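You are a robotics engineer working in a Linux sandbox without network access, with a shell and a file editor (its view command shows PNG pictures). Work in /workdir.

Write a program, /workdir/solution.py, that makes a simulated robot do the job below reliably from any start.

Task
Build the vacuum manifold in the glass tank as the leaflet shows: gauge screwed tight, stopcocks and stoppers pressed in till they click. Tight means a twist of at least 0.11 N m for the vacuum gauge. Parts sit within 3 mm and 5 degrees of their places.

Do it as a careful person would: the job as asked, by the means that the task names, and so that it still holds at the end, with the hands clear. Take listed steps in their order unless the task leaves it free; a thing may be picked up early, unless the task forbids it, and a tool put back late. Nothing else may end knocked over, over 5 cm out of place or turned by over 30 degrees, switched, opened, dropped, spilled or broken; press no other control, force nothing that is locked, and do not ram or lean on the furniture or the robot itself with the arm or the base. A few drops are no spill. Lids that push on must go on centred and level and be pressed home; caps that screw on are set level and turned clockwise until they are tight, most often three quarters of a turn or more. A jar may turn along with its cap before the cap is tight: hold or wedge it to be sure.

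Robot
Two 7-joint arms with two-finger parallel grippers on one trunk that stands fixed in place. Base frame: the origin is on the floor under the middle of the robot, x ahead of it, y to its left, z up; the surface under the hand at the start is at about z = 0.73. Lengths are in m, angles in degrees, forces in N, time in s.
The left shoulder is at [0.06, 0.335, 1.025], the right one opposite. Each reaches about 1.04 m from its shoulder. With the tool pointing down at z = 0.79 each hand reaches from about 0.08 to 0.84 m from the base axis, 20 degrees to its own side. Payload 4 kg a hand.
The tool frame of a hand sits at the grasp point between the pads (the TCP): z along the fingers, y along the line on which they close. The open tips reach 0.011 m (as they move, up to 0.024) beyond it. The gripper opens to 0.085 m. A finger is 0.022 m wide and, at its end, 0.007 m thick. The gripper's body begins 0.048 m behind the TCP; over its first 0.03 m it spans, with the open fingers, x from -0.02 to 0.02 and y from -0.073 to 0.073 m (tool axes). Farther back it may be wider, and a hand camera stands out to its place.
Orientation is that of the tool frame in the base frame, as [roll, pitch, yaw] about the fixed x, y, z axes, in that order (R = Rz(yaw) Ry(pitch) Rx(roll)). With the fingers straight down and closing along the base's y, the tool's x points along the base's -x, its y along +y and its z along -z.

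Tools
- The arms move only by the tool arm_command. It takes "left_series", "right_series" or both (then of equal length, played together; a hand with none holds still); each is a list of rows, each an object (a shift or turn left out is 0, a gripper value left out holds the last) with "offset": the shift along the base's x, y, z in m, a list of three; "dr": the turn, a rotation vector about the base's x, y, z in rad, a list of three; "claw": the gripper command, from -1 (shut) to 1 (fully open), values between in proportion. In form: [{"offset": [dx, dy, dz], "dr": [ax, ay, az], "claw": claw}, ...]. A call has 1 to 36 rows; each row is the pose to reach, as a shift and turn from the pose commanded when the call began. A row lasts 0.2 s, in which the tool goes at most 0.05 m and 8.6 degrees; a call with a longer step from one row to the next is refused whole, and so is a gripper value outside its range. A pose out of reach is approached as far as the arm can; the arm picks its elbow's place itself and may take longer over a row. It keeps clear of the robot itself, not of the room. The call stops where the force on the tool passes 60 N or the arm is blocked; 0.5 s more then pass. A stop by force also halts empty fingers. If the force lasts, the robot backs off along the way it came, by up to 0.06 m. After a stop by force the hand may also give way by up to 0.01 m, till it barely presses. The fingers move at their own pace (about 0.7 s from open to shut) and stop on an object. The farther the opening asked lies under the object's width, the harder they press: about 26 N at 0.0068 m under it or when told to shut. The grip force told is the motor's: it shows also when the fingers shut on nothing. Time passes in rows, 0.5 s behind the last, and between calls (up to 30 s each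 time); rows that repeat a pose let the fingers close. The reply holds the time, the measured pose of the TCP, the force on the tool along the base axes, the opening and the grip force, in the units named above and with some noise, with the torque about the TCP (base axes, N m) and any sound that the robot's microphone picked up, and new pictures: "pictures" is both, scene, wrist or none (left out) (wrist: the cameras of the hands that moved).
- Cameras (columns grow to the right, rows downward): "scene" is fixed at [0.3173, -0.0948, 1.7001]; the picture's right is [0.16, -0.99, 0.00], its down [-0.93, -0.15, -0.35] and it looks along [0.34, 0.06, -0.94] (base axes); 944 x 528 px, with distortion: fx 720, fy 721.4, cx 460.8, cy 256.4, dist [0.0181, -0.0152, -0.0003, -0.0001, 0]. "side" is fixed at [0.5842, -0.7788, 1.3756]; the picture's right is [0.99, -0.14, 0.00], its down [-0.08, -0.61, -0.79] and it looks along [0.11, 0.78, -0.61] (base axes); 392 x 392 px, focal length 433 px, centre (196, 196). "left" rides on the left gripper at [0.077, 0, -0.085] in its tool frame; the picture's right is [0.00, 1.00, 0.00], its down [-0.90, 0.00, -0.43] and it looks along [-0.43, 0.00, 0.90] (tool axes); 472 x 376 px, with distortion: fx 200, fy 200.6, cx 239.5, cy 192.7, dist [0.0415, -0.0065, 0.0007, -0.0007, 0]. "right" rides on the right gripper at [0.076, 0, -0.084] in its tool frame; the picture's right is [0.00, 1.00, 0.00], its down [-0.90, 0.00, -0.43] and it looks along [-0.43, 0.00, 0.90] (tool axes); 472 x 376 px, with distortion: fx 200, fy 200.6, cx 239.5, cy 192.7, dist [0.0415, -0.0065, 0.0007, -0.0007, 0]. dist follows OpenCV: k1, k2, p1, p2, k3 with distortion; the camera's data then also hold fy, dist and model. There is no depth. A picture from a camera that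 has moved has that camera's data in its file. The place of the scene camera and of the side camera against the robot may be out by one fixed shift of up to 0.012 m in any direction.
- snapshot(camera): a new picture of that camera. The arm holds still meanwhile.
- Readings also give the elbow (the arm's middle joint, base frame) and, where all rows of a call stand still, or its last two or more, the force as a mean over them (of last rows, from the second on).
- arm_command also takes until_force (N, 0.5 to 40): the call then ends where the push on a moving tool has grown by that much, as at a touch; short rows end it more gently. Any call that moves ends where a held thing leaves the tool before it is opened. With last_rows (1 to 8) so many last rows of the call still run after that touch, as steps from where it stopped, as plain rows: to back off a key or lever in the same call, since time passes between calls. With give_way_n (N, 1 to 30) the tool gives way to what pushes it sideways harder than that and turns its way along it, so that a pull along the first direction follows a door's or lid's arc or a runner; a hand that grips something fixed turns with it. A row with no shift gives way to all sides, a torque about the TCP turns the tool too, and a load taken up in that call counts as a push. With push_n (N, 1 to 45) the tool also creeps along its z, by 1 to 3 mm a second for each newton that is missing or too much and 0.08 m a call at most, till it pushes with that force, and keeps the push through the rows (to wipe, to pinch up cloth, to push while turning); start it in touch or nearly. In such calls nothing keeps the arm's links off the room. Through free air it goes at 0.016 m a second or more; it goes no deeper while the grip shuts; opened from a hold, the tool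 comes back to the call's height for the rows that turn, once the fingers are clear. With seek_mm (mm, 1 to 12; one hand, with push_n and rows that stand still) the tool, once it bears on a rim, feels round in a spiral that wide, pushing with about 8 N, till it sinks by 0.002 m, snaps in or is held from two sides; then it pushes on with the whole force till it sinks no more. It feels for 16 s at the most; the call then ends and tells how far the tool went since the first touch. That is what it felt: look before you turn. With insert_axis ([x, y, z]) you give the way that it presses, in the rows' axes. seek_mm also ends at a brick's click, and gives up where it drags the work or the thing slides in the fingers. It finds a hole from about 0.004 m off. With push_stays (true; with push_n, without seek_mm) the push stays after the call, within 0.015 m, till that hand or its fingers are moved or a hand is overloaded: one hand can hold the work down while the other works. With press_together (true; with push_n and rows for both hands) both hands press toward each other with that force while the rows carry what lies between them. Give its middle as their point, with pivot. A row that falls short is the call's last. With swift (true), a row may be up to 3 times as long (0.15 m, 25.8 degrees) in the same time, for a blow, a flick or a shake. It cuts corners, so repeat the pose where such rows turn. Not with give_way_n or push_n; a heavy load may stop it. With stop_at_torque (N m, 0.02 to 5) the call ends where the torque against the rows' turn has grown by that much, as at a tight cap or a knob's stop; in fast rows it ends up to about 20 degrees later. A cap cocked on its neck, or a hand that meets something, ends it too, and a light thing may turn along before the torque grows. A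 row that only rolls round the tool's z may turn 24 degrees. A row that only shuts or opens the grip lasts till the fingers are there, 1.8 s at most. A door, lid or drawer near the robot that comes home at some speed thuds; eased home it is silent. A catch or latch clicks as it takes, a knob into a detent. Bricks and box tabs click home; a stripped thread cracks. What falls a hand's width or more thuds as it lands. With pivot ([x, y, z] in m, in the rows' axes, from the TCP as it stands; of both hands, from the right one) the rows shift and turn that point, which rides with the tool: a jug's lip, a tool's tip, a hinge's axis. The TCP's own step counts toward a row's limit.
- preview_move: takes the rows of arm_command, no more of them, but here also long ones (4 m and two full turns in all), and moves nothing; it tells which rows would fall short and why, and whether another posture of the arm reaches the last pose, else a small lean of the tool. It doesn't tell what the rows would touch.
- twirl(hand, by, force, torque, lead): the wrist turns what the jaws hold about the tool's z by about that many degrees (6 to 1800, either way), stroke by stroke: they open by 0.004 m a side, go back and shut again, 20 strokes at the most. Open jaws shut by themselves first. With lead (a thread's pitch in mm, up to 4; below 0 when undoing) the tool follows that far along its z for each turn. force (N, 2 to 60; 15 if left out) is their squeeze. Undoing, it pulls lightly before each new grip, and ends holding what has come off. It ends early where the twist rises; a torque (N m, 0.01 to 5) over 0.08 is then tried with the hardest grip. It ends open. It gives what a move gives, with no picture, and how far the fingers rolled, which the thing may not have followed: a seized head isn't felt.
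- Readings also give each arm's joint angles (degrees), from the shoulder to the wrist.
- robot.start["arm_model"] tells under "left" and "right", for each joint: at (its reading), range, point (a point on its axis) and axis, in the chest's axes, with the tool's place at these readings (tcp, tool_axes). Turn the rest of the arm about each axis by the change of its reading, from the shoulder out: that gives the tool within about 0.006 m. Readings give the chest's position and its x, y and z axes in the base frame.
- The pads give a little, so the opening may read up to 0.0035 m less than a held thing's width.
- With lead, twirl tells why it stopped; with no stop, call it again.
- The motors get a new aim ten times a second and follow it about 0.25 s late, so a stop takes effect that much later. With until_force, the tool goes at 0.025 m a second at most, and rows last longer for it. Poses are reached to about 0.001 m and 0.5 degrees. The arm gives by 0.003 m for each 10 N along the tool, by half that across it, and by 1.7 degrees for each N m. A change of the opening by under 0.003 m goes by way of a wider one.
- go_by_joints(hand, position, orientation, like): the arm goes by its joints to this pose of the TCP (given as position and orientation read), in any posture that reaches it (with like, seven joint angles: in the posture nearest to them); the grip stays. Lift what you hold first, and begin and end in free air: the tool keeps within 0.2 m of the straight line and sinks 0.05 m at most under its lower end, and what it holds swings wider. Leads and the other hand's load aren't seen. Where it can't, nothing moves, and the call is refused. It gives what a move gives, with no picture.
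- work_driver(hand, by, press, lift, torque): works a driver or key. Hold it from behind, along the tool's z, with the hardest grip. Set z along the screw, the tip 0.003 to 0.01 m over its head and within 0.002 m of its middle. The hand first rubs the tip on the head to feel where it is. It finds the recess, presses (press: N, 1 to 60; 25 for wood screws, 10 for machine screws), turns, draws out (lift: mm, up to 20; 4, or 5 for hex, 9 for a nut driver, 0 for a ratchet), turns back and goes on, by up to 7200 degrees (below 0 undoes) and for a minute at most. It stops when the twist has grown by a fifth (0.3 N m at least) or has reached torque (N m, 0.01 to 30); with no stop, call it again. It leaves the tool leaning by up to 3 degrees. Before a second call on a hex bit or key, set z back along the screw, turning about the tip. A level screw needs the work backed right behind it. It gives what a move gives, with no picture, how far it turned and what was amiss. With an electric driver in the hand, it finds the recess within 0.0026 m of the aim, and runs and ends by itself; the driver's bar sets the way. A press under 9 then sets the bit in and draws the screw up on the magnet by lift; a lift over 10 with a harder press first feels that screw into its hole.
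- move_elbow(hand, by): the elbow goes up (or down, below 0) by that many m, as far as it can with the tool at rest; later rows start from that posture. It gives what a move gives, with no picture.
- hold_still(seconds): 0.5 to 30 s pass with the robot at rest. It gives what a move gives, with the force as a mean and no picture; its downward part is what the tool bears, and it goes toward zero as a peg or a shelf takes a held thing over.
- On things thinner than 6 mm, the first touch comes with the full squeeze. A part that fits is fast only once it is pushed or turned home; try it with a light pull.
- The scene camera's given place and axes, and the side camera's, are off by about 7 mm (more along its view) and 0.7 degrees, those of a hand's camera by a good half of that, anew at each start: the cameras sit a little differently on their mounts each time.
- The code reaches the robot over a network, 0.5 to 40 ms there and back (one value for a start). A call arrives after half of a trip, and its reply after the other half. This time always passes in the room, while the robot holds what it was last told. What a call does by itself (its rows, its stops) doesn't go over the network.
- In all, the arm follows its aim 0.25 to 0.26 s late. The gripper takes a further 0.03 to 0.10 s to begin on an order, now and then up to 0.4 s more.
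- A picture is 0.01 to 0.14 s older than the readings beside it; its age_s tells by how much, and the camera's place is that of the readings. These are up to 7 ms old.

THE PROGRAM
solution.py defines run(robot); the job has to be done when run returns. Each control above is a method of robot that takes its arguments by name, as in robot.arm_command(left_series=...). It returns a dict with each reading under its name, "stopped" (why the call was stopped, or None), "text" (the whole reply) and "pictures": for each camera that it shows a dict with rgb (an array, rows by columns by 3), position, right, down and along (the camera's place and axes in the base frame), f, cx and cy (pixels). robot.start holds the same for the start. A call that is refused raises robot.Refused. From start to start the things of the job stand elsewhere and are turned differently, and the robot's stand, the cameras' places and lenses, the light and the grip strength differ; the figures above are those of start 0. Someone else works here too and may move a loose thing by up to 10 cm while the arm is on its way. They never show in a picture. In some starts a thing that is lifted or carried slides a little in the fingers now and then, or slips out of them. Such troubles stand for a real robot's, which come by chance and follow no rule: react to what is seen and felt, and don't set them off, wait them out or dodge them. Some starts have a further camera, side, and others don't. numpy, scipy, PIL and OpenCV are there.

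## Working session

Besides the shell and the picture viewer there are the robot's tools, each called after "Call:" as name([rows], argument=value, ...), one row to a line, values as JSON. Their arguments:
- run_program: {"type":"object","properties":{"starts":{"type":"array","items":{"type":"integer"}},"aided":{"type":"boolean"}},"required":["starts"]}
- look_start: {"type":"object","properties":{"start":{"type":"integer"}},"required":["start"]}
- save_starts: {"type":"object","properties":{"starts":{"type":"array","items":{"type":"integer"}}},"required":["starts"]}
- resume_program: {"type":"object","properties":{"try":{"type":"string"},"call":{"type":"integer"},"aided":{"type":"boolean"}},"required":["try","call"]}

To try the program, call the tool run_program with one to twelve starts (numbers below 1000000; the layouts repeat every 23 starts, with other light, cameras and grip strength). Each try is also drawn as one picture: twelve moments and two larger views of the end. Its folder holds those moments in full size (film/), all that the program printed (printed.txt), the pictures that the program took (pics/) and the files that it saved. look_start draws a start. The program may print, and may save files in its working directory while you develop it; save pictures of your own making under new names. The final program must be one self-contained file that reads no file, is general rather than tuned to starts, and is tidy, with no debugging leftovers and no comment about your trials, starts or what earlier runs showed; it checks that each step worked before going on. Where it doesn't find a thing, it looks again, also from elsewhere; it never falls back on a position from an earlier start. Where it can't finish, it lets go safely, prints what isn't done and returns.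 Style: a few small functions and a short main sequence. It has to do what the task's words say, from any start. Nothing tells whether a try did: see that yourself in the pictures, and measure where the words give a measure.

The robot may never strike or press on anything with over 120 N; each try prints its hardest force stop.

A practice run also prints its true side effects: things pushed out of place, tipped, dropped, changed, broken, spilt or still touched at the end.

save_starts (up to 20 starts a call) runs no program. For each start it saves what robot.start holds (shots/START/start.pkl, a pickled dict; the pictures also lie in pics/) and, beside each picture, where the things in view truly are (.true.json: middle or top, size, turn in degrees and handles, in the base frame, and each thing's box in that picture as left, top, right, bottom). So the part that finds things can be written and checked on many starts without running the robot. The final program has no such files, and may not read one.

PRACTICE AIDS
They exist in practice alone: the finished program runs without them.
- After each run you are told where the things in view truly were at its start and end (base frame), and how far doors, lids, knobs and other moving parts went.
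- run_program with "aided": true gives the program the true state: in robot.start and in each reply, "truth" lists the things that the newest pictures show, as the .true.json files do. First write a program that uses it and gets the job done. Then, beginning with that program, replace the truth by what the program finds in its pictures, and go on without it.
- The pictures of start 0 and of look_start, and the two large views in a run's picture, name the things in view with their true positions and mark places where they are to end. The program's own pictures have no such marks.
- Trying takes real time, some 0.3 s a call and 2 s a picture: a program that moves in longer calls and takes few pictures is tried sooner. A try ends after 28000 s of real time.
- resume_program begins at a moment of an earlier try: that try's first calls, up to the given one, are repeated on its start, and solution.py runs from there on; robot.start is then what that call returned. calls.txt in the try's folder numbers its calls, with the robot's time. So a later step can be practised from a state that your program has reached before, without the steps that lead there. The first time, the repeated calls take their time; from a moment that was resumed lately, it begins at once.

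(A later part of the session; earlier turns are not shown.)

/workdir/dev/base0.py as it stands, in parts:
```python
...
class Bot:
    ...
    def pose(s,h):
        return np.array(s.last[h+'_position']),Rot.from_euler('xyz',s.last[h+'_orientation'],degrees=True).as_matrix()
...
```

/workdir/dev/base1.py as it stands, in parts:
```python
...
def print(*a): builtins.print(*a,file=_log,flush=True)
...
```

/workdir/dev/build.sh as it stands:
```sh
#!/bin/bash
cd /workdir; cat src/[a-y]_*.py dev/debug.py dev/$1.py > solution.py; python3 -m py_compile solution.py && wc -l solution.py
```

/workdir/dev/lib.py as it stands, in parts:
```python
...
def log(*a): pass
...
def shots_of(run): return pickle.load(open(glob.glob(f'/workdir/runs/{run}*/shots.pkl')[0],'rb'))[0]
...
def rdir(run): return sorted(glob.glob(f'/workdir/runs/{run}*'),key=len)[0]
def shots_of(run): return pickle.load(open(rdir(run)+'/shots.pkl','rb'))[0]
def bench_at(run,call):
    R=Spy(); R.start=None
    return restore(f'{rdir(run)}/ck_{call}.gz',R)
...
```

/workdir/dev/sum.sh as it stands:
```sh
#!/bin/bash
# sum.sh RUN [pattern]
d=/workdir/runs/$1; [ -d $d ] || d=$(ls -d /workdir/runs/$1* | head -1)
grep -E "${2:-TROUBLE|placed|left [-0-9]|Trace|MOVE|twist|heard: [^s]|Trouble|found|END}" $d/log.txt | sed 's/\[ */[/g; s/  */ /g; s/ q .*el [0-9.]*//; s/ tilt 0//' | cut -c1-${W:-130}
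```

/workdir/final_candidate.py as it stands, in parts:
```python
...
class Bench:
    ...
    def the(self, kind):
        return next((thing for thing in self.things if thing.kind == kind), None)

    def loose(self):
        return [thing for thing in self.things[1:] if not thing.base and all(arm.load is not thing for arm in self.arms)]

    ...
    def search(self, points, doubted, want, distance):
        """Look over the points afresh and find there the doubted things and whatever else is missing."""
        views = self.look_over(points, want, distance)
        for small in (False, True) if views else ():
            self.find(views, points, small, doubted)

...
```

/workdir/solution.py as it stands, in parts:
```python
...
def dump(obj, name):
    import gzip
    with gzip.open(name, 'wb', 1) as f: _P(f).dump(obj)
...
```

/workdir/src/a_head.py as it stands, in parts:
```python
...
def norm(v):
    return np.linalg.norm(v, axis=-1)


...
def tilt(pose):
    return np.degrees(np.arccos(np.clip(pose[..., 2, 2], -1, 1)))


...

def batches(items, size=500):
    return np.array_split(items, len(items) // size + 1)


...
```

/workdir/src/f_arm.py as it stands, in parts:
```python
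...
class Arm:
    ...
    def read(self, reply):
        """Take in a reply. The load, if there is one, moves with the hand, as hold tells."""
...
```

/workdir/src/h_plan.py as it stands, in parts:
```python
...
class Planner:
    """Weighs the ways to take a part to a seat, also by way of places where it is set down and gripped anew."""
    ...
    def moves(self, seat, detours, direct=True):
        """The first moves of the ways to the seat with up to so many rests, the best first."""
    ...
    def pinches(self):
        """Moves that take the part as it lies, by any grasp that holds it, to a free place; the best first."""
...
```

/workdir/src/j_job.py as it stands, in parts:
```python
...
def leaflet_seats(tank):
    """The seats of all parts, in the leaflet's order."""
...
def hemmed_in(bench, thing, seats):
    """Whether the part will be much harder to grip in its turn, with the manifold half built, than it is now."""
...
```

```bash
cd /workdir; cat src/c_view.py; cat dev/lib.py
```

```text
# ---------------------------------------------------------------- pictures

def camera_pose(picture):
    axes = np.column_stack([picture[k] for k in ('right', 'down', 'along')])
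    return frame(np.array(picture['position']) * 1000, Rotation.from_matrix(axes).as_matrix())


class View:
    """A picture from a hand's camera with the lens's distortion taken out. The camera is said to ride in its
    socket on the tool; mount is the shift and turn by which it sits otherwise."""

    def __init__(self, hand, picture, tool, opening, socket, mount):
        lens = np.array([[picture['f'], 0, picture['cx'] - 0.5],
                         [0, picture.get('fy', picture['f']), picture['cy'] - 0.5], [0, 0, 1]])
        size = picture['rgb'].shape[1::-1]
        maps = cv2.initUndistortRectifyMap(lens, np.array(picture.get('dist', [0] * 5), float), None, lens, size,
                                           cv2.CV_32FC1)
        self.rgb = cv2.remap(picture['rgb'], *maps, cv2.INTER_CUBIC, borderMode=cv2.BORDER_REPLICATE)
        self.valid = (maps[0] > 1) & (maps[0] < size[0] - 2) & (maps[1] > 1) & (maps[1] < size[1] - 2)
        self.hand, self.lens, self.smooth = hand, lens, cv2.GaussianBlur(np.float32(self.rgb), (0, 0), 0.5)
        self.given, self.tool = tool @ socket, tool
        self.remount(mount)
        self.valid &= ~self.fingers(tool, opening)

    def fingers(self, tool, opening):
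        """The pixels that the hand itself may cover."""
        tip, half = fingertip(opening), opening / 2
        pad = [(11, half, tip), (11, half + 8, tip), (-11, half, tip), (11, half, tip - 38), (11, half + 14, tip - 25)]
        links = [(12, half + 1, tip - 36), (14, half + 24, tip - 28), (14, 80, -48), (14, 80, -80), (20, 9, -62)]
        palm = [(20, 0, -48), (20, 40, -48), (20, 40, -80), (20, 0, -80)]
        mask = np.zeros(self.valid.shape, np.uint8)
        for corners, side in itertools.product((pad, links, palm), (-1, 1)):
            pixels = self.pixels(apply(tool, np.multiply(corners, [1, side, 1])))
            cv2.fillConvexPoly(mask, cv2.convexHull(np.int32(pixels)), 1)
        return cv2.dilate(mask, np.ones((5, 5))) > 0

    def remount(self, mount):
        self.mount, self.pose = mount, self.given @ frame(mount[:3], turn(mount[3:]))
        self.eye, self.on_hand = self.pose[:3, 3], inv(self.tool) @ self.pose

    def in_hand(self):
        """The same view in the frame of the tool."""
        view = copy.copy(self)
        view.pose, view.eye = self.on_hand, self.on_hand[:3, 3]
        return view

    def shows(self, points, things):
        return self.sees(self.pixels(points)) & ~hidden(self.eye, points, things)

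    def pixels(self, points, pose=None):
        seen = local(self.pose if pose is None else pose, points) @ self.lens.T
        return seen[..., :2] / np.maximum(seen[..., 2:], 1)

    def bearings(self, pixels):
        return unit(np.c_[pixels, np.ones(len(pixels))] @ inv(self.lens).T)

    def rays(self, pixels):
        return self.bearings(pixels) @ self.pose[:3, :3].T

    def sees(self, pixels):
        column, row = np.moveaxis(np.rint(np.clip(pixels, 0, np.array(self.valid.shape[::-1]) - 1)).astype(int), -1, 0)
        return self.valid[row, column]

    def worth(self, points, distance, pose=None):
        """How well the camera, here or at the given poses, sees each point: 1 from within that distance."""
        far = norm(local(self.pose if pose is None else pose, points))
        return self.sees(self.pixels(points, pose)) * np.minimum(distance / far, 1) ** 3


def sample(image, pixels):
    rows = np.float32(pixels).reshape(len(pixels), -1, 2)
    return cv2.remap(image, rows, None, cv2.INTER_LINEAR).reshape(pixels.shape[:-1] + image.shape[2:])


def find_edges(view, thing, things, reach):
    """For the thing's visible edge points: the point, the way in space in which a shift of 1 mm moves it by
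    the most pixels across its edge, how many pixels off the picture has that edge, and how strong it is."""
    points, along = thing.shape.outline(local(thing.pose, view.eye))
    points, along = apply(thing.pose, points), along @ thing.pose[:3, :3].T
    keep = view.shows(points, [thing] + [t for t in things if t is not thing])
    points, along = points[keep], along[keep]
    if not len(points):
        return np.zeros((0, 8))
    pixels = view.pixels(points)
    across = unit(view.pixels(points + along * 0.1) - pixels)[:, ::-1] * [1, -1]
    gain = np.sum((view.pixels(points[:, None] + np.eye(3) * 0.1) - pixels[:, None]) * across[:, None], -1) * 10
    steps = np.arange(-reach - 1, reach + 1.1, 0.5)
    profile = sample(view.smooth, pixels[:, None] + across[:, None] * steps[:, None])
    slope, steps = norm(profile[:, 2:] - profile[:, :-2]), steps[1:-1]
    before, here, after = slope[:, :-2], slope[:, 1:-1], slope[:, 2:]
    peaks = here * (here >= before) * (here > after)
    best = np.arange(len(points)), np.argmax(peaks * np.exp(-(steps[1:-1] / reach) ** 2), 1)
    between = (after - before)[best] / np.maximum((2 * here - before - after)[best], 1e-3) / 4
    return np.c_[points, gain, steps[1:-1][best[1]] + np.clip(between, -0.3, 0.3), peaks[best]]


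def slopes_of(rows, about):
    """How many pixels each edge point moves for a shift along, and a turn about, x, y and z."""
    return np.c_[rows[:, 3:6], np.radians(np.cross(rows[:, :3] - about, rows[:, 3:6]))]


def best_step(slopes, rows, reach, moved=0):
    """The step that best closes the offsets of the edges, strays aside, and how well each edge then agrees."""
    off, strength, step = rows[:, 6], np.minimum(rows[:, 7] / 20, 1), np.zeros(slopes.shape[1])
    for width in (reach, reach / 2, reach / 3):
        weights = strength ** 2 / (1 + ((off - slopes @ step) / width) ** 2) ** 2
        step = np.linalg.solve(slopes.T * weights @ slopes + np.eye(len(step)), slopes.T @ (weights * off) - moved)
    return step, strength * (np.abs(off - slopes @ step) < 0.8)


def fit(thing, views, things, slack, reaches=(4, 3, 2, 1.5), pads=None):
    """Move the thing, by the motions in slack, till its edges lie on those of the pictures. Returns the share
    of its edges that the pictures show: if it is large or held between pads, the lesser of two directions'."""
    about, moved = thing.middle if pads is None else pads, 0
    for reach in reaches:
        rows = np.concatenate([find_edges(view, thing, things, reach) for view in views])
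        if len(rows) < 12:
            return 0
        step, agreement = best_step(slopes_of(rows, about) @ slack.T, rows, reach, moved)
        shift, turning = np.split(step @ slack, 2)
        thing.pose, moved, about = shifted(turned(thing.pose, turning, about), shift), moved + step, about + shift
    if thing.shape.small and pads is None:
        return agreement.mean()
    across = (unit(rows[:, 3:6]) @ (views[0] if thing.shape.small else thing).pose[:3, :2]) ** 2
    return min((agreement @ across + 5 * agreement.mean()) / (across.sum(0) + 5))


def best_fit(thing, starts, views, things, pads=None):
    """A copy of the thing, fitted from the best of these pairs of a pose and a slack; a far move counts against one."""
    options = [Thing(thing.kind, pose) for pose, _ in starts]
    for option, (_, slack) in zip(options, starts):
        option.score = fit(option, views, things, slack, pads=pads)
        option.score -= np.interp(norm(option.skin - thing.skin).max(), (1.5, 6, 40), (0, 0.08, 0.25))
    return max(options, key=lambda option: option.score)


def nearest_views(views, point, things, count):
    return sorted((v for v in views if v.shows(point[None], things)[0]), key=lambda v: norm(v.eye - point))[:count]


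def refine(views, things):
    """Fit the places of the things and the mounts of the cameras, all at once, to the views."""
    usual, slacks = np.array([2, 2, 2, 0.2, 0.2, 0.2]), [slack_of(thing) for thing in things]
    cuts = np.cumsum([6, 6] + [len(slack) for slack in slacks])
    for reach in (3, 2, 1.5, 1.5):
        rows, slopes = [], []
        for i, thing in enumerate(things):
            for view in nearest_views(views, thing.middle, [t for t in things if t is not thing], 10):
                rows.append(find_edges(view, thing, things, reach))
                slopes.append(np.zeros((len(rows[-1]), cuts[-1])))
                parts, axes = np.split(slopes[-1], cuts, 1), np.kron(np.eye(2), view.pose[:3, :3])
                parts[list(HANDS).index(view.hand)][:] = -slopes_of(rows[-1], view.eye) @ axes * usual
                parts[2 + i][:] = slopes_of(rows[-1], thing.middle) @ slacks[i].T
        steps = np.split(best_step(np.concatenate(slopes), np.concatenate(rows), reach)[0], cuts)
        for view in views:
            view.remount(view.mount + steps[list(HANDS).index(view.hand)] * usual)
        for thing, slack, step in zip(things, slacks, steps[2:]):
            thing.pose = shifted(turned(thing.pose, (step @ slack)[3:], thing.middle), (step @ slack)[:3])


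def matches(views):
    """Features that two views share: the views' numbers, the two bearings and how exact they are."""
    sift = cv2.SIFT_create(contrastThreshold=0.015, enable_precise_upscale=True)
    found = [sift.detectAndCompute(cv2.cvtColor(v.rgb, cv2.COLOR_RGB2GRAY), np.uint8(v.valid)) for v in views]
    rows = []
    for i, j in itertools.combinations(range(len(views)), 2):
        for best, second in cv2.BFMatcher().knnMatch(found[i][1], found[j][1], k=2):
            if best.distance < 0.75 * second.distance:
                a, b = found[i][0][best.queryIdx], found[j][0][best.trainIdx]
                rows.append((i, j, *views[i].bearings([a.pt])[0], *views[j].bearings([b.pt])[0],
                             norm([1.4, a.size / 4, b.size / 4]) / views[i].lens[0, 0]))
    rows = np.array(rows)
    return rows[:, 0].astype(int), rows[:, 1].astype(int), rows[:, 2:5], rows[:, 5:8], rows[:, 8]


def calibrate(views):
    """Work out how each camera truly sits on its hand. Returns the places of the features that tell it."""
    i, j, a, b, blur = matches(views)

    def rays(mounts):
        for view in views:
            view.remount(dict(zip(HANDS, mounts.reshape(2, 6)))[view.hand])
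        poses = np.array([view.pose for view in views])
        return (poses[i, :3, 3], poses[j, :3, 3] - poses[i, :3, 3],
                np.einsum('nij,nj->ni', poses[i, :3, :3], a), np.einsum('nij,nj->ni', poses[j, :3, :3], b))

    def misses(mounts):
        _, base, one, two = rays(mounts)
        first, second = np.cross(unit(base), one), np.cross(unit(base), two)
        return np.sum(first * two, 1) / np.sqrt(np.sum(first ** 2 + second ** 2, 1) / 2 + 1e-9) / blur

    mounts, usual = np.zeros(12), np.tile([6, 6, 6, 0.6, 0.6, 0.6], 2)
    for gate in (15, 3, 0.8):
        good = np.abs(misses(mounts)) < gate
        mounts = least_squares(lambda m: np.r_[misses(m)[good], 0.2 * m / usual], mounts, loss='cauchy',
                               f_scale=gate / 4, x_scale=usual).x
    eye, base, one, two = rays(mounts)
    normal = np.cross(one, two)
    far = np.sum(np.cross(base, two) * normal, 1) / np.maximum(norm(normal) ** 2, 1e-9)
    return (eye + one * far[:, None])[good & (far > 50) & (norm(normal) > 0.15)]

import pickle,glob,json,time,sys,os
import numpy as np,cv2
for f in sorted(glob.glob('/workdir/src/[a-y]_*.py')): exec(compile(open(f).read(),f,'exec'))
np.set_printoptions(precision=2,suppress=True,linewidth=200)
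NAME={'manifold tank':'tank','collecting rack':'rack','tank gasket':'gasket','manifold cover':'cover','collecting tube':'tube','vacuum gauge':'gauge','stopcock':'stopcock','cartridge stopper':'stopper'}
def truth(n):
    out={}
    for f in sorted(glob.glob(f'/workdir/shots/{n%23}/pics/*.true.json')):
        for t in json.load(open(f))['things']: out[(t['name'],tuple(t['centre']))]=t
    return list(out.values())
def tthing(t):
    k=NAME.get(t['name'],t['name'].split()[0]); R=turn(Z*t['yaw'])
    return Thing(k,frame(np.array(t['centre'])*1000-R@(SHAPES[k].middle-Y*2.7*(k=='stopcock')),R))
def load(run,tags=('survey',)):
    shots,log=pickle.load(open(f'/workdir/runs/{run}/shots.pkl','rb'))
    mk=lambda p,m:View(p['cam'],p,frame(np.array(p['state'][p['cam']+'_position'])*1000,Rotation.from_euler('xyz',p['state'][p['cam']+'_orientation'],degrees=True).as_matrix()),p['state'][p['cam']+'_grip_width']*1000,m)
    V=[mk(p,np.zeros(6)) for p in shots if p['tag']=='survey']
    mounts,cloud=calibrate(V)
    V=[mk(p,mounts[p['cam']]) for p in shots if p['tag']=='survey']
    return V,mounts,cloud,[(p,mk(p,mounts[p['cam']])) for p in shots if p['tag']!='survey' and p['cam'] in HANDS]
def draw(view,things,box=None,s=3,others=None,gamma=1):
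    im=view.rgb[...,::-1]
    x0,y0,x1,y1=box or (0,0,472,376)
    M=np.float32([[s,0,(0.5-x0)*s-0.5],[0,s,(0.5-y0)*s-0.5]])
    im=cv2.warpAffine(im,M,(int((x1-x0)*s),int((y1-y0)*s)),flags=cv2.INTER_CUBIC); im=(255*(im/255.)**gamma).astype(np.uint8)
    for t in things:
        P=apply(t.pose,t.shape.outline(local(t.pose,view.eye))[0]); P=P[~hidden(view.eye,P,others or things)]
        for u in view.pixels(P)@M[:,:2].T+M[:,2]:
            if abs(u).max()<5000: cv2.circle(im,(int(round(u[0])),int(round(u[1]))),1 if s>2.5 else 0,(0,0,255),-1)
    return im
def crop(view,thing,size=300,pad=1.15,things=None,gamma=1,show=True):
    c=view.pixels(thing.middle); r=max(8,pad*thing.shape.radius*200/local(view.pose,thing.middle)[2])
    return cv2.resize(draw(view,[thing] if show else [],(c[0]-r,c[1]-r,c[0]+r,c[1]+r),size/2/r,things,gamma),(size,size))
def best_views(V,t,n):
    ok=[v for v in V if v.sees(v.pixels(apply(t.pose,t.shape.skin[::7]))).mean()>0.9]
    return sorted(ok,key=lambda v:norm(v.eye-t.middle))[:n]
def grid(ims,cols,out='/workdir/pics/a.png'):
    ims=list(ims)
    while len(ims)%cols: ims.append(ims[0]*0)
    cv2.imwrite(out,np.vstack([np.hstack(ims[i:i+cols]) for i in range(0,len(ims),cols)]))
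CAM=frame((77, 0, -85), np.array([[0, 1, 0], [-0.9026, 0, -0.4306], [-0.4306, 0, 0.9026]]).T)
def pics_of(run):
    shots,extra=pickle.load(open(f'/workdir/runs/{run}/shots.pkl','rb')); out=[]
    for p in shots:
        h=p['cam']; p['rgb']=cv2.imdecode(p['rgb'],1); st=p['state']
        if h+'_position' in st: out.append((h,p,frame(np.array(st[h+'_position'])*1000,Rotation.from_euler('xyz',st[h+'_orientation'],degrees=True).as_matrix()),st[h+'_grip_width']*1000))
        else: out.append((h,p,frame(np.array(p['position'])*1000,np.column_stack([p[k] for k in('right','down','along')]))@inv(CAM),85))
    return out,extra
def load2(run,n=None):
    P,extra=pics_of(run)
    V=[View(*p,CAM,np.zeros(6)) for p in P[:12]]; cloud=calibrate(V); mounts={v.hand:v.mount for v in V}
    V=[View(*p,CAM,mounts[p[0]]) for p in P[:n]]
    tone={h:usual_table_tone([v for v in V[:12] if v.hand==h]) for h in HANDS}
    for v in V: classify(v,tone[v.hand])
    return V,find_leaflet(V[:12],cloud)

_d=open('/workdir/dev/debug.py').read()
exec(_d[_d.index('class _P'):]); _calls=[0]
def log(*a): pass
def tdiff(t): return ''
def shots_of(run): return pickle.load(open(glob.glob(f'/workdir/runs/{run}*/shots.pkl')[0],'rb'))[0]
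def view_of(p,b):
    p=dict(p); p['rgb']=cv2.imdecode(p['rgb'],1); h=p['cam']; s=p['state']; arm=b.arms[h=='right']
    tool=frame(np.array(s[h+'_position'])*1000,Rotation.from_euler('xyz',s[h+'_orientation'],degrees=True).as_matrix())
    v=View(h,p,tool,s[h+'_grip_width']*1000,getattr(arm,'socket',CAM),arm.camera.mount); classify(v,arm.tone); return v
def rdir(run): return sorted(glob.glob(f'/workdir/runs/{run}*'),key=len)[0]
def shots_of(run): return pickle.load(open(rdir(run)+'/shots.pkl','rb'))[0]
def bench_at(run,call):
    R=Spy(); R.start=None
    return restore(f'{rdir(run)}/ck_{call}.gz',R)
def first_bench(run): return bench_at(run,sorted(int(f.split('ck_')[1][:-3]) for f in glob.glob(rdir(run)+'/ck_*'))[0])[0]
def true_of(p,thing):
    same=[t for t in p['state'].get('truth',[]) if NAME.get(t['name'],t['name'].split()[0])==thing.kind]
    mid=apply(thing.pose,thing.shape.middle-Y*2.7*(thing.kind=='stopcock'))
    t=min(same,key=lambda t:norm(np.array(t['centre'])*1000-mid),default=None)
    return (np.array(t['centre'])*1000-mid,t) if t and norm(np.array(t['centre'])*1000-mid)<30 else (None,None)
def recal(run,n=21):
    """bench of an old run with the mounts worked out anew"""
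    S=shots_of(run); b=first_bench(run); old=[a.camera.mount for a in b.arms]
    for a in b.arms: a.camera.mount=np.zeros(6); a.socket=CAM
    V=[view_of(p,b) for p in S[:n]]; calibrate(V[:12]); first={v.hand:v.mount for v in V[:12]}
    for v in V: v.remount(first[v.hand])
    for _ in range(2): refine(V,[t for t in b.loose() if t.score>0.5])
    for a in b.arms: a.camera=[v for v in V if v.hand==a.hand][0]
    return b,S,V,first
class Spy: pass
```

```bash
cd /workdir/dev; for n in 65 76 69 89; do echo "=== $n"; W=170 bash sum.sh 046_start$n 'TROUBLE|Trace|heard: [^s]|PINCH|END|TAKEN|dab [4-9]|stopper.* 1[78][0-9] 0\.'; done
```

```text
=== 65
[122 238] MOVE purple [740.4 133.5 738.7] 88 leftPINCH48 13.0 lean 88 open 70 70 to (None, array([464.2, 181.6, 737.6]), 88)
[207 390] TROUBLE the tube slipped in the fingers
[209 391] TROUBLE the left hand was stopped on its way
[212 397] TROUBLE the tube was not where it had been
[305 552] TROUBLE the gauge slipped in the fingers
[305 552] TROUBLE the gauge slipped in the fingers
[359 638] TROUBLE the gasket was not where it had been
[588 1083] MOVE stopcock [709.6 118.4 743.6] 88 leftPINCH14 9.7 lean 93 open 25 36 to (None, array([514.3, 17.7, 742.4]), 88)
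[605 1119] hold stopcock 0.49 slid 0.8 2.7 TAKEN change [0. -0.1 -0.3] [-1.8 4.8 0. ] was T[-0.3 0.3 -1. ] tilt 89 dyaw 1.5 is T[0. 0.4 0. ] tilt 89 dyaw 0.7
[643 1207] hold stopcock 0.13 slid 0.64 4.6 TAKEN change [3.7 -0.5 0.7] [3.2 5.2 3.4] was T[-0.2 0.7 -2.6] tilt 4 dyaw 9.2 is T[0.3 1.5 0.8] tilt 4 dyaw 14.0
[661 1237] dab 4 [-1.1 0.6 0.1] [-0.1 -0.2 0.1]
[665 1243] dab 5 [-0.7 -0.2 0.2] [-0.1 -0.2 -0.4]
[668 1247] dab 6 [-0. 1.2 0. ] [-0. 0.3 0.1]
[673 1255] dab 7 [0.9 0.2 0.1] [-0. 0.3 -0.4]
[677 1260] dab 8 [-0.2 -1.1 -0.4] [-0. 0.3 -0.4]
[680 1265] dab 9 [-0.9 -1.8 -3.5] [-0.1 0.3 -0.4]
[742 1377] dab 4 [-0.8 -0.2 -0.8] [0.1 -0.2 -0.1]
[747 1384] dab 5 [-0.8 -1.4 -2.2] [-0.3 -0.1 -0.1]
[948 1721] END
=== 76
[280 495] TROUBLE the fingers did not shut on the stopper as they should
[556 1002] l arm 2 p [689.2 76.5 884.6] w 14.8 F [0.3, -0.3, 0.3] Mz 0.0 heard: pop
[829 1478] END
=== 69
[235 447] TROUBLE the fingers met something on their way to the gauge
[399 801] TROUBLE the stopcock stands a little otherwise than planned for
[666 1274] END
=== 89
[70 100] MOVE stopper [796. -34.1 739.3] 0 rightPINCH20 22.8 lean 19 open 42 42 to (None, array([413.8, -59.1, 730. ]), 0)
[73 141] TROUBLE the right hand was stopped on its way
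[74 141] MOVE stopper [796.2 -34.4 739.3] 0 rightPINCH20 22.8 lean 19 open 42 42 to (None, array([413.8, -59.1, 730. ]), 0)
[77 152] TROUBLE the right hand was stopped on its way
[78 152] MOVE stopper [796.8 -34.4 739.3] 0 rightPINCH20 22.8 lean 19 open 42 42 to (None, array([413.8, -59.1, 730. ]), 0)
[81 159] TROUBLE the right hand was stopped on its way
[94 180] TROUBLE the tank was not where it had been
[369 712] r arm 2 p [631.2 24.1 885.7] w 14.8 F [-0.6, 0.9, 1.5] Mz -0.01 heard: pop
[486 910] r arm 1 p [723.5 -73.7 883.1] w 36.3 F [0.3, -0.4, -0.9] Mz 0.01 heard: pop
[650 1184] TROUBLE the stopper was not where it had been
[717 1328] TROUBLE there is no way to take the stopper to its place
[735 1365] TROUBLE there is no way to take the stopper to its place
[751 1396] TROUBLE there is no way to take the stopper to its place
[768 1434] TROUBLE there is no way to take the stopper to its place
[784 1465] TROUBLE there is no way to take the stopper to its place
[801 1504] TROUBLE there is no way to take the stopper to its place
[801 1504] Traceback (most recent call last):
[802 1515] END
```

```bash
cd /workdir/runs/046_start89; awk -F'[][ ]' '$2>=56 && $2<=104' log.txt | grep -v 'found tube\|found stopc' | cut -c1-250; echo ...; awk -F'[][ ]' '$2>=646 && $2<=720' log.txt | grep -E 'found|MOVE|seen|TROUBLE|preview' | cut -c1-200
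```

```text
[56 76]   snap 20 left
[56 76]    found tank [656.2 -12.7 778. ] 0 0.9 None T[ 25.8 -15.3   0. ] tilt 0 dyaw -0.0
[56 76]    found gasket [ 551.8 -122.9  735.5] 0 0.86 None T[ 0.2 -0.1 -0.5] tilt 0 dyaw 0.2
[56 76]    found parts stand [ 832.9 -154.6  737.5] 0 0.81 None 
[56 76]    found cover [ 726.2 -310.1  739. ] 0 0.78 None T[-0.2  0.1  0. ] tilt 0 dyaw 0.1
[56 76]    found rack [397.7  33.8 769.8] 0 0.74 None T[0.3 0.2 0.2] tilt 0 dyaw -0.3
[56 76]    found yellow [592.9 269.8 764.9] 0 0.8 None T[0.1 0.2 0.1] tilt 0
[56 76]    found orange [442.8 216.2 764.9] 0 0.74 None T[ 0.2 -0.2  0.1] tilt 0
[56 76]    found stopper [ 607.3 -244.   739.3] 0 0.85 None T?
[56 76]    found stopper [478.9  72.9 739.3] 0 0.84 None T[ 0.1  0.1 -0.3] tilt 0
[56 76]    found green [672.4 114.4 764.9] 0 0.68 None T[-0.4 -0.4  0.1] tilt 0
[56 76]    found stopper [795.9 -34.3 739.3] 0 0.82 None T?
[56 76]    found purple [431.  117.7 764.9] 0 0.67 None T[0.  0.3 0.1] tilt 0
[56 76]    found gauge [ 625.4 -115.2  750. ] 0 0.69 None T[-0.4  0.2  0. ] tilt 0
[56 76]    found stopper [ 792.9 -224.5  738.1] 81 0.46 None T?
[56 76] mounts [-1.9 -0.8  3.1  0.2  0.2 -0.2] [-5.8  2.7  4.1 -0.1 -0.3 -0.4]
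[58 82]    l arm 22 p [ 388.2  571.2 1004.4] w 85.2 F [-0.4, 0.6, -0.4] Mz 0.02 q [ -1  19  47  96 -15  70  48] el 1.42
[59 86]    r arm 14 p [ 764.4 -240.2  855.2] w 85.2 F [0.0, 0.7, -0.1] Mz 0.02 q [  0  63   5  40 -27  75 -40] el 1.22
[60 86]   snap 21 right
[62 89]    r arm 5 p [ 732.8 -216.2  858.3] w 85.2 F [-0.2, -0.4, 0.4] Mz 0.0
[63 89]   snap 22 right
[65 92]    r arm 8 p [ 756.9 -270.4  867.8] w 85.2 F [-0.3, 0.8, -0.2] Mz -0.01
[66 92]   snap 23 right
[68 100]    r arm 31 p [ 787.6 -205.9  848. ] w 85.2 F [0.1, 0.4, -0.4] Mz -0.01 q [  9  58 -15  53  34  56 132] el 1.24
[69 100]   snap 24 right
[69 100]    found stopper [ 794.  -221.3  739.1] 87 0.62 [ 2.2 17.5  2. ] T?
[70 100] MOVE stopper [796.  -34.1 739.3] 0 rightPINCH20 22.8 lean 19 open 42 42 to (None, array([413.8, -59.1, 730. ]), 0)
[71 137]    r arm 28 p [794.4 -42.9 865.5] w 41.8 F [0.1, -0.1, -0.2] Mz -0.03 q [ 20  65   8  32 -16  65 -58] el 1.2
[72 137]   snap 25 right
[72 137]    seen  tank 0.25 was 0.9 [ 4.5 -6.   0. ] -0.6 T[21.4 -9.3  0. ] tilt 0 dyaw 0.6
[72 137]    seen * stopper 0.85 was 0.82 [ 0.2 -0.4  0. ] 0.0 T?
[73 141]    r arm 5 until_force=7 p [797.  -42.8 822.3] w 41.3 F [1.0, -0.1, 1.4] Mz 0.04 stopped in row 4 (right hand): the force on the tool changed
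[73 141] TROUBLE the right hand was stopped on its way
[74 141] MOVE stopper [796.2 -34.4 739.3] 0 rightPINCH20 22.8 lean 19 open 42 42 to (None, array([413.8, -59.1, 730. ]), 0)
[75 148]    r arm 3 p [795.8 -42.3 869.1] w 41.8 F [-0.3, -0.5, 0.5] Mz 0.02
[76 148]   snap 26 right
[76 148]    seen  tank 0.25 was 0.9 [ 6.1 -5.6  0. ] -0.7 T[19.8 -9.6  0. ] tilt 0 dyaw 0.8
[76 148]    seen * stopper 0.81 was 0.82 [0.6 0.  0. ] 0.0 T?
[77 152]    r arm 5 until_force=7 p [795.2 -43.3 822.8] w 41.7 F [-0.3, 0.0, 0.1] Mz -0.03 stopped in row 4 (right hand): the force on the tool changed
[77 152] TROUBLE the right hand was stopped on its way
[78 152] MOVE stopper [796.8 -34.4 739.3] 0 rightPINCH20 22.8 lean 19 open 42 42 to (None, array([413.8, -59.1, 730. ]), 0)
[79 156]    r arm 3 p [795.3 -44.5 869.1] w 41.9 F [0.5, -0.8, 0.0] Mz 0.0
[80 156]   snap 27 right
[80 156]    seen  tank 0.21 was 0.9 [ 4.6 -6.8  0. ] -0.7 T[21.3 -8.5  0. ] tilt 0 dyaw 0.8
[80 156]    seen * stopper 0.83 was 0.82 [-0.3  0.   0. ] 0.0 T?
[81 159]    r arm 5 until_force=7 p [795.3 -42.9 822.5] w 41.8 F [0.9, 0.2, 0.2] Mz 0.02 stopped in row 4 (right hand): the force on the tool changed
[81 159] TROUBLE the right hand was stopped on its way
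[81 159] CHECKPOINT 81
[82 159] MOVE rack [397.8  33.5 769.8] 0 right 1.2 lean 0 open 36 36 to seat
[83 166]    r arm 16 p [398.   32.9 849. ] w 35.6 F [-0.1, -0.4, -0.6] Mz 0.0 q [ 38  38 -13  92  11  50   6] el 1.36
[84 166]   snap 28 right
[84 166]    seen * rack 0.65 was 0.74 [-0.3  0.2  0. ] -0.1 T[0.5 0.2 0.2] tilt 0 dyaw -0.1
[85 168]    r arm 3 p [397.3  34.9 835.2] w 35.6 F [0.1, -0.3, 0.2] Mz 0.0
[86 169]    r arm 2 p [398.2  33.9 836.4] w 35.6 F [0.4, 0.8, 0.1] Mz 0.01
[87 171]    r arm 6 until_force=4 p [396.8  35.2 818.8] w 35.6 F [-0.3, 0.1, 0.8] Mz 0.04
[88 172]    r arm 2 p [397.3  32.7 818.9] w 35.6 F [0.7, 0.3, 0.3] Mz -0.03
[89 174]    r arm 2 p [397.3  34.1 817.7] w 35.6 F [0.2, -0.2, 0.1] Mz -0.01
[90 175]    r arm 2 p [398.1  34.3 819.4] w 35.6 F [0.0, 0.2, 0.9] Mz -0.04
[91 176]    r arm 1 p [398.   34.2 819.1] w 14.1 F [0.7, 0.3, 0.1] Mz 0.04
[92 177]    r arm 3 p [398.   33.2 838.9] w 14.1 F [0.3, -0.2, -1.9] Mz -0.02
[93 180]    r arm 9 p [595.2 -12.4 944.8] w 14.1 F [0.0, -0.4, -1.2] Mz 0.01 q [27 48 -8 51  6 80 10] el 1.31
[94 180]   snap 29 right
[94 180]    hold rack 0.74 change [-0.7 -0.   0.3] [-0.  -0.7  0. ] was T[ 0.2 -0.1  0.5] tilt 0 dyaw 0.5 is T[0.3 0.  0.8] tilt 0 dyaw 0.5
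[94 180]    seen * tank 0.04 was 0.9 [4.4 6.5 0. ] 0.2 T?
[94 180] TROUBLE the tank was not where it had been
[95 184]    r arm 16 p [ 393.7 -569.4 1003.5] w 14.1 F [0.2, 0.2, -0.6] Mz 0.0 q [-26  16  12  95  -3  68  29] el 1.43
[97 189]    l arm 16 p [610.8  39.4 864.2] w 85.2 F [0.1, 0.2, 0.0] Mz 0.0 q [ 31  42  19  84 -42  46  33] el 1.33
[98 189]   snap 30 left
[100 191]    l arm 5 p [588.8  -7.9 866.4] w 85.2 F [-0.1, 0.3, 0.2] Mz -0.02
[101 191]   snap 31 left
[103 193]    l arm 4 p [650.1 -17.8 883.2] w 85.2 F [0.0, 0.6, -0.6] Mz -0.02
[104 193]   snap 32 left
[104 193]    found tank [682.1 -28.3 778. ] 0 0.73 [ 26.1 -15.6   0. ] T[-0.1  0.3  0. ] tilt 0 dyaw -0.1
[104 193]    found green [672.2 114.2 764.9] 0 0.74 [-0.2 -0.1  0. ] T[-0.2 -0.2  0.1] tilt 0
[104 193]    found gauge [ 625.1 -115.4  750. ] 0 0.68 [-0.4 -0.1  0. ] T[-0.1  0.4  0. ] tilt 0
...
[648 1171] MOVE stopper [ 794.  -221.3  739.1] 87 right 20.5 lean 35 open 22.8 39.8 to seat
[650 1184]    seen * stopper 0.27 was 0.62 [-1.2  5.9 -0. ] 13.7 T?
[650 1184] TROUBLE the stopper was not where it had been
[662 1198]    found stopper [ 793.9 -220.9  738.3] 88 0.61 [ 0.   0.2 -0.6] T?
[663 1198] MOVE stopper [ 793.9 -220.9  738.3] 88 right 23.8 lean 70 open 39.8 39.8 to (None, array([486.1,   3.9, 738.8]), 90)
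[665 1223]    seen * stopper 0.88 was 0.61 [-0.2 -0.6  0.5] 1.1 T?
[667 1232]    seen * stopper 0.65 was 0.61 [-0.3  0.4  0.4] 0.8 T?
[695 1279]    found stopper [493.4  -3.  739.1] 89 0.68 [ 0.3 -0.2  0.1] T?
[696 1279] MOVE stopper [493.4  -3.  739.1] 89 right 16.0 lean 35 open 39.8 39.8 to seat
[698 1293]    seen * stopper 0.84 was 0.68 [ 0.6 -0.4  0.7] -1.4 T?
[700 1301]    seen * stopper 0.75 was 0.68 [-0.5  0.2 -1. ] 1.3 T?
[707 1313]    seen * purple 0.8 was 0.67 [0.2 0.9 0. ] 0.0 T[-0.9 -0.1  0.1] tilt 0
[717 1328] TROUBLE there is no way to take the stopper to its place
```

View /workdir/runs/046_start89/film.png

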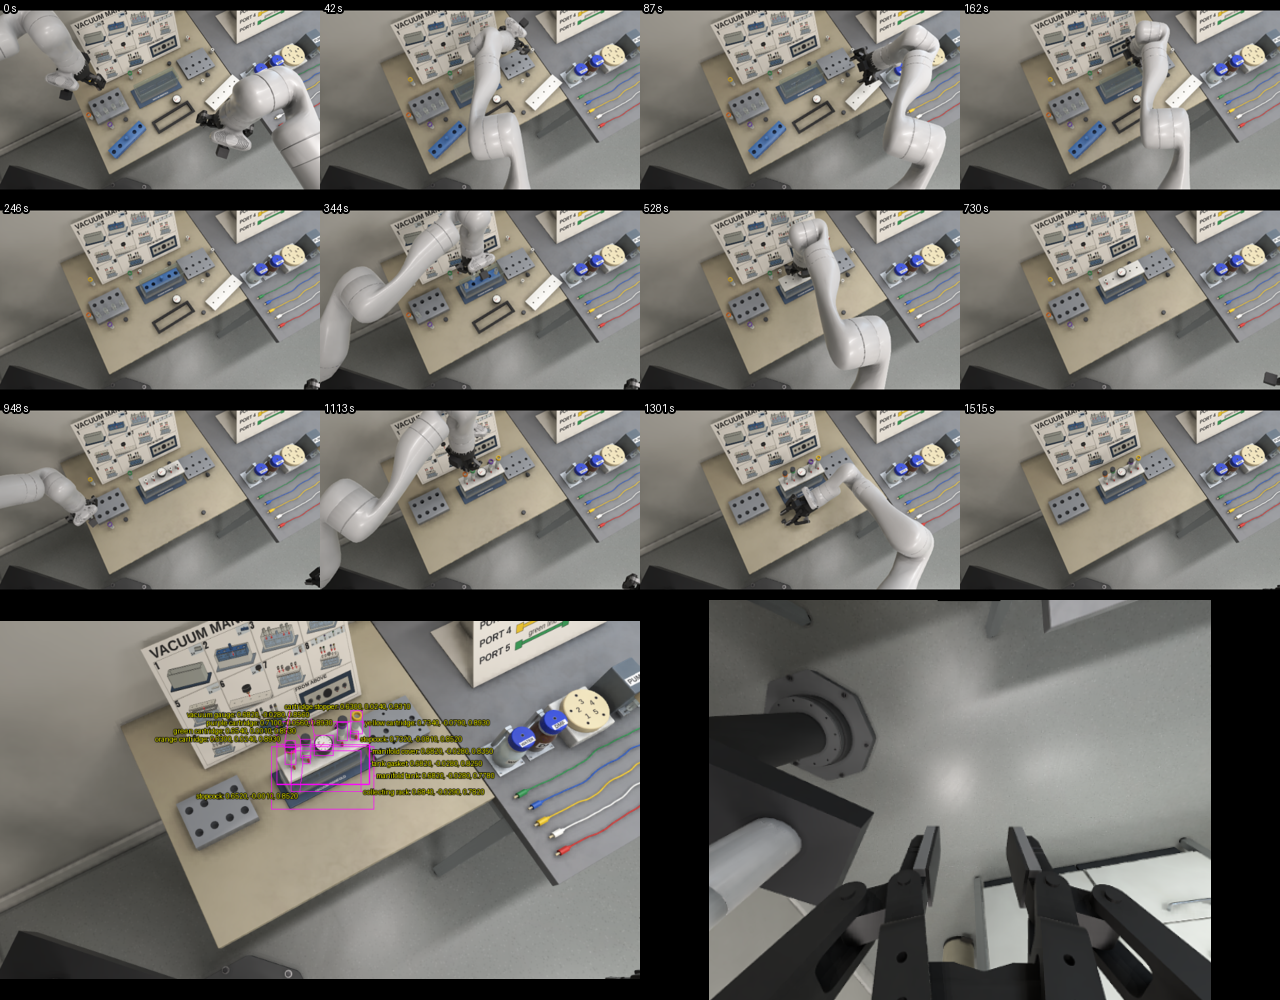

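```bash
cd /workdir/dev; cat > t91.py <<'EOF'
exec(open('/workdir/dev/lib.py').read())
for ck in (117,205,232,334,502,717):
    b,seats=bench_at('046_start89',ck)
    t=min(b.loose(),key=lambda t:norm(t.middle-[796,-34,739])); t0=time.time()
    P=Planner(b,t); seat=seats[-1]
    print(ck,t.kind,t.middle,'pickup',P.pickups.min().round(1),'hemmed',hemmed_in(b,t,seats),round(time.time()-t0,1))
    for m in itertools.islice(P.pinches(),3): print('   pinch',m.arm.hand,round(m.cost,1),m.width,m.opening,round(180-tilt(t.pose@m.grasp)))
    print('  ',round(time.time()-t0,1))
EOF
python3 t91.py; cd ../runs; cat 04[016]_start*/log.txt 039_start*/log.txt | grep -E '   seen  ' | awk '{k=$4; s=$5; if(k=="tube"||k=="parts"){k=k $5; s=$6}; print k, int(s*20)/20}' | sort | uniq -c | awk '{printf "%s:%s:%s  ", $2,$3,$1}'
```

```text
117 stopper [796.5 -34.4 739.3] pickup 1002.6 hemmed True 1.3
   pinch right 14.7 18 40 19
   pinch right 18.2 18 40 19
   4.8
205 stopper [796.5 -34.4 739.3] pickup 1002.6 hemmed True 0.7
   3.8
232 stopper [796.5 -34.4 739.3] pickup 1002.6 hemmed True 0.6
   3.4
334 stopper [796.5 -34.4 739.3] pickup 1002.6 hemmed True 0.6
   3.7
502 stopper [796.5 -34.4 739.3] pickup 1002.6 hemmed True 0.6
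   3.3
717 stopper [796.5 -34.4 739.3] pickup 1002.6 hemmed True 0.6
   3.4
gauge:0.35:2  green:0.35:2  partsstand:0.35:2  purple:0.3:2  stopcock:0.25:2  stopcock:0.3:2  stopcock:0.35:6  stopcock:0.4:1  stopper:0.25:1  stopper:0.3:2  stopper:0.35:3  stopper:0.4:2  tank:0.2:1  tank:0.25:2  tubestand:0.3:1  tubestand:0.35:5  tubestand:0.4:1  yellow:0.3:1  yellow:0.35:1  
```

```bash
cd /workdir/dev; cat > /tmp/mk.py <<'EOF'
exec(open('/workdir/dev/lib.py').read())
run='046_start65'; S=shots_of(run); end=int(re.search(r'\[(\d+) \d+\]\s+found',open(rdir(run)+'/log.txt').read()).group(1))
pickle.dump([p for p in S if p['call']<=end],open('/tmp/s65.pkl','wb'))
EOF
python3 /tmp/mk.py; sed -i "s#S=shots_of(run); b=first#S=pickle.load(open('/tmp/s65.pkl','rb')); b=first#; s#'peak',#'anon',int(s['RssAnon'].split()[0])//1024,'peak',#" t90.py; cat >> t90.py <<'EOF'
del V; seats=leaflet_seats(b.the('tank')); rss('del')
[hemmed_in(b,t,seats) for t in b.loose() if t.shape.small and t.kind!='tube']; rss('hemmed')
for k in ('stopcock','stopper','purple'):
    P=[Planner(b,t) for t in b.loose() if t.kind==k]; s=next(s for s in seats if s.kind==k)
    [list(itertools.islice(p.moves(s,2),3)) for p in P]; rss('moves'); [list(itertools.islice(p.pinches(),3)) for p in P]; rss('pinch')
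EOF
python3 t90.py 046_start65 | cut -c1-100
```

```text
import rss 101 anon 52 peak 101 t 0.6
shots rss 151 anon 98 peak 151 t 0.7
views 21 rss 192 anon 137 peak 192 t 0.8
calibrate rss 200 anon 142 peak 232 t 2.2
leaflet rss 234 anon 175 peak 234 t 4.5
find rss 293 anon 232 peak 293 t 8.7
refine rss 294 anon 233 peak 294 t 9.1
find rss 329 anon 268 peak 329 t 36.1
refine rss 337 anon 275 peak 337 t 40.0
[('cover', 0.79, 0), ('gasket', 0.79, 0), ('gauge', 0.63, 0), ('green', 0.65, 0), ('leaflet', 1.0, 6
del rss 337 anon 275 peak 337 t 40.0
hemmed rss 322 anon 260 peak 630 t 56.3
moves rss 353 anon 291 peak 630 t 85.0
pinch rss 377 anon 315 peak 630 t 92.7
moves rss 414 anon 352 peak 630 t 118.8
pinch rss 414 anon 352 peak 630 t 118.8
moves rss 360 anon 298 peak 630 t 118.9
pinch rss 360 anon 298 peak 630 t 124.1
```

```bash
cd /workdir/dev; sed -i 's/def batches(items, size=500)/def batches(items, size=100)/' ../src/a_head.py; python3 t92.py | tail -8; cd ..; bash dev/build.sh m2
```

```text
grasps now 74 peak 80 anon 304 17
planners now 113 peak 129 anon 304 19
moves now 113 peak 218 anon 304 24
pinch now 116 peak 139 anon 304 34
grasps now 117 peak 122 anon 304 35
planners now 117 peak 173 anon 304 36
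moves now 117 peak 265 anon 304 41
pinch now 117 peak 117 anon 304 41
2171 solution.py
```

```bash
cd /workdir/runs/046_start65; awk -F'[][ ]' '($2>=198 && $2<=228)' log.txt | cut -c1-190 | grep -v snap; echo; awk -F'[][ ]' '($2>=293 && $2<=330)' log.txt | cut -c1-190 | grep -v snap
```

```text
[198 375] MOVE tube [652.  234.4 771. ] 0 left 11.1 lean 8 open 38 21 to seat
[199 380]    l arm 5 p [654.3 231.8 865.1] w 37.6 F [0.3, 0.1, 0.4] Mz 0.03
[200 380]    seen * tube stand 0.67 was 0.63 [0.1 0.1 0. ] -0.1 
[201 382]    l arm 2 until_force=7 p [652.1 231.8 847.8] w 37.6 F [0.9, 0.0, 0.8] Mz -0.01
[202 382]    seen * tube stand 0.71 was 0.63 [-0.3 -0.2  0. ] 0.1 
[203 383]    l arm 3 p [651.  230.7 836.4] w 37.6 F [0.7, 1.0, -0.6] Mz -0.03
[204 385]    l arm 2 p [652.2 231.6 835.1] w 37.6 F [-0.2, -0.2, 0.3] Mz -0.02
[205 386]    l arm 5 until_force=4 p [651.6 231.9 821.8] w 37.6 F [-0.2, -0.4, 0.4] Mz -0.03
[206 388]    l arm 1 p [651.6 231.8 822.1] w 15.8 F [-0.2, -0.1, 0.5] Mz 0.01
[207 390]    l arm 5 p [651.4 230.8 866.1] w 0.3 F [-0.4, -0.4, 0.7] Mz 0.0
[207 390] TROUBLE the tube slipped in the fingers
[209 391]    l arm 6 p [651.9 230.8 866.8] w 0.3 F [-0.2, -0.6, 1.3] Mz -0.01 stopped in row 1 (left hand): the held thing left the tool; the commanded pose is now the measured one
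[209 391] TROUBLE the left hand was stopped on its way
[209 391] CHECKPOINT 209
[210 391] MOVE tube [651.2 233.5 815. ] 0 left 11.1 lean 8 open 38 21 to seat
[211 397]    l arm 17 p [647.1 232.2 891.4] w 38.1 F [-0.3, 0.7, 0.2] Mz -0.03 q [ 19  42  14  74  -5  58 -36] el 1.34
[212 397]    seen * tube 0.25 was 0.75 [-0.7 -1.5  0. ] 0.0 T?
[212 397] TROUBLE the tube was not where it had been
[214 400]    l arm 4 p [610.1 184.1 861.6] w 38.1 F [0.0, 1.0, -0.6] Mz 0.04
[217 402]    l arm 5 p [588.1 229.4 858.8] w 38.1 F [0.9, -0.4, 0.3] Mz -0.01
[220 406]    l arm 13 p [604.4 166.9 863. ] w 38.1 F [0.4, 0.5, -0.9] Mz 0.02 q [ 52  52  24  81  29  58 -23] el 1.28
[223 410]    l arm 11 p [641.5 293.2 865.7] w 38.1 F [0.1, 0.6, 0.0] Mz 0.01 q [-11  45  -7  76 -19  57  15] el 1.32
[226 412]    l arm 8 p [611.1 214.2 858.9] w 38.1 F [1.3, 0.0, 0.4] Mz 0.01
[227 412]    found tube stand [680.3 252.2 743.5] 0 0.71 [ 0.4 -0.4  0. ] 
[227 412]    found tube [652.1 270.2 771. ] 0 0.76 [ 0.2 -0.2  0. ] T[-0.1 -0.2  0. ] tilt 0
[227 412]    found tube [652.  306.4 771. ] 0 0.72 [-0.3 -0.9  0. ] T[-0.  -0.4  0. ] tilt 0
[227 412]    found tube [652.1 233.5 771. ] 0 0.67 [  1.   0. -44.] T[-0.1 -0.5  0. ] tilt 0
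[227 412] CHECKPOINT 227
[228 412] MOVE tube [652.1 233.5 771. ] 0 left 11.1 lean 8 open 38 21 to seat

[293 532]    l arm 18 p [ 392.5  568.4 1005. ] w 37.5 F [-0.5, 0.6, -0.2] Mz -0.04 q [-42  16  -9  95   2  68 117] el 1.43
[294 532]   preview right hand would fall short: row 13, 14, 32 (row 13: joint 6 at its end (1 is at the shoulder); short by 0.222 m and 2.0 degrees; another posture of the arm reaches the l
[295 532] MOVE gauge [556.5  -9.4 750. ] 0 right 5.7 lean 0 open 59.7 59.7 to ('parts stand', array([ 640.4, -215.3,  737. ]), 0)
[296 537]    r arm 17 p [556.2  -7.3 860.4] w 59.6 F [-1.4, 0.0, 0.4] Mz 0.0 q [ 26  48 -13  68  10  64 -40] el 1.3
[297 537]    seen * gauge 0.64 was 0.63 [-0.3  0.5  0. ] 0.0 T[ 0.8 -0.1  0. ] tilt 0
[298 541]    r arm 4 until_force=7 p [557.2 -11.4 804.3] w 59.6 F [1.0, 0.8, -0.1] Mz -0.02
[299 541]    seen * gauge 0.71 was 0.63 [ 0.1 -0.5  0. ] 0.0 T[0.6 0.4 0. ] tilt 0
[300 544]    r arm 3 p [555.9  -9.1 792.4] w 59.6 F [0.1, 0.3, 0.1] Mz 0.02
[301 545]    r arm 6 until_force=4 p [556.4  -9.3 774.7] w 59.6 F [0.6, 0.3, -0.1] Mz -0.03
[302 547]    r arm 2 p [556.5  -9.2 776. ] w 59.6 F [-0.2, 0.6, 0.5] Mz -0.01
[303 548]    r arm 1 p [556.6  -9.2 776.1] w 37.3 F [-0.9, -0.3, 0.1] Mz -0.01
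[304 549]    r arm 3 p [556.5  -8.5 797.1] w 37.3 F [-0.5, 0.7, -0.7] Mz 0.01
[305 552]    r arm 11 p [ 591.9 -100.   881. ] w 0.1 F [0.0, -1.6, 0.5] Mz -0.02 q [ 20  44  -6  71   5  64 -53] el 1.32 stopped in row 7 (right hand): the held thing left the tool; the comm
[305 552] TROUBLE the gauge slipped in the fingers
[305 552] TROUBLE the gauge slipped in the fingers
[307 554]    r arm 9 p [ 565.3 -147.5  864.8] w 0.1 F [0.8, -0.1, -0.3] Mz 0.01 q [ -9  43 -28  87  -3  49   3] el 1.33
[310 558]    r arm 9 p [533.5 -77.5 858.8] w 0.1 F [-0.3, 0.6, -0.3] Mz 0.0 q [ 35  40  -7  88  34  54 -26] el 1.34
[313 561]    r arm 7 p [ 540.1 -158.3  857.1] w 0.1 F [0.2, 0.8, -0.3] Mz -0.02
[316 565]    r arm 17 p [ 580.8 -164.6  856. ] w 0.1 F [0.3, 0.1, 1.0] Mz -0.03 q [-25  55 -36  85 -20  52 -32] el 1.27
[319 569]    r arm 9 p [587.5 -56.7 913.5] w 0.1 F [0.5, -0.3, -0.4] Mz -0.01 q [ 19  45 -15  63  12  71 -59] el 1.32
[320 569]    found gauge [550.3 -16.4 744.5] 57 0.54 [ -40.7  100.  -101.5] T[-0.3 -0.6 -0.5] tilt 54
[322 578]    r arm 9 p [517.9 -42.8 854.6] w 0.1 F [-0.5, 0.0, 0.0] Mz 0.0 q [ 15  45 -29  81  24  59 -18] el 1.32
[325 581]    r arm 10 p [524.2 -40.5 857.7] w 0.1 F [-0.2, 0.5, -0.5] Mz 0.03 q [ 25  45 -31  87  51  62  15] el 1.32
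[328 584]    r arm 5 p [503.1 -18.9 856.2] w 0.1 F [0.6, 0.3, 0.6] Mz -0.03
[329 584]    found gauge [550.2 -16.7 744.5] 54 0.56 [-0.2 -0.8 -0.6] T[-0.2 -0.3 -0.5] tilt 54
[329 584] CHECKPOINT 329
[330 584] MOVE gauge [550.2 -16.7 744.5] 54 right 11.7 lean 35 open 59.7 59.7 to ('parts stand', array([ 640.4, -215.3,  737. ]), 0)
```

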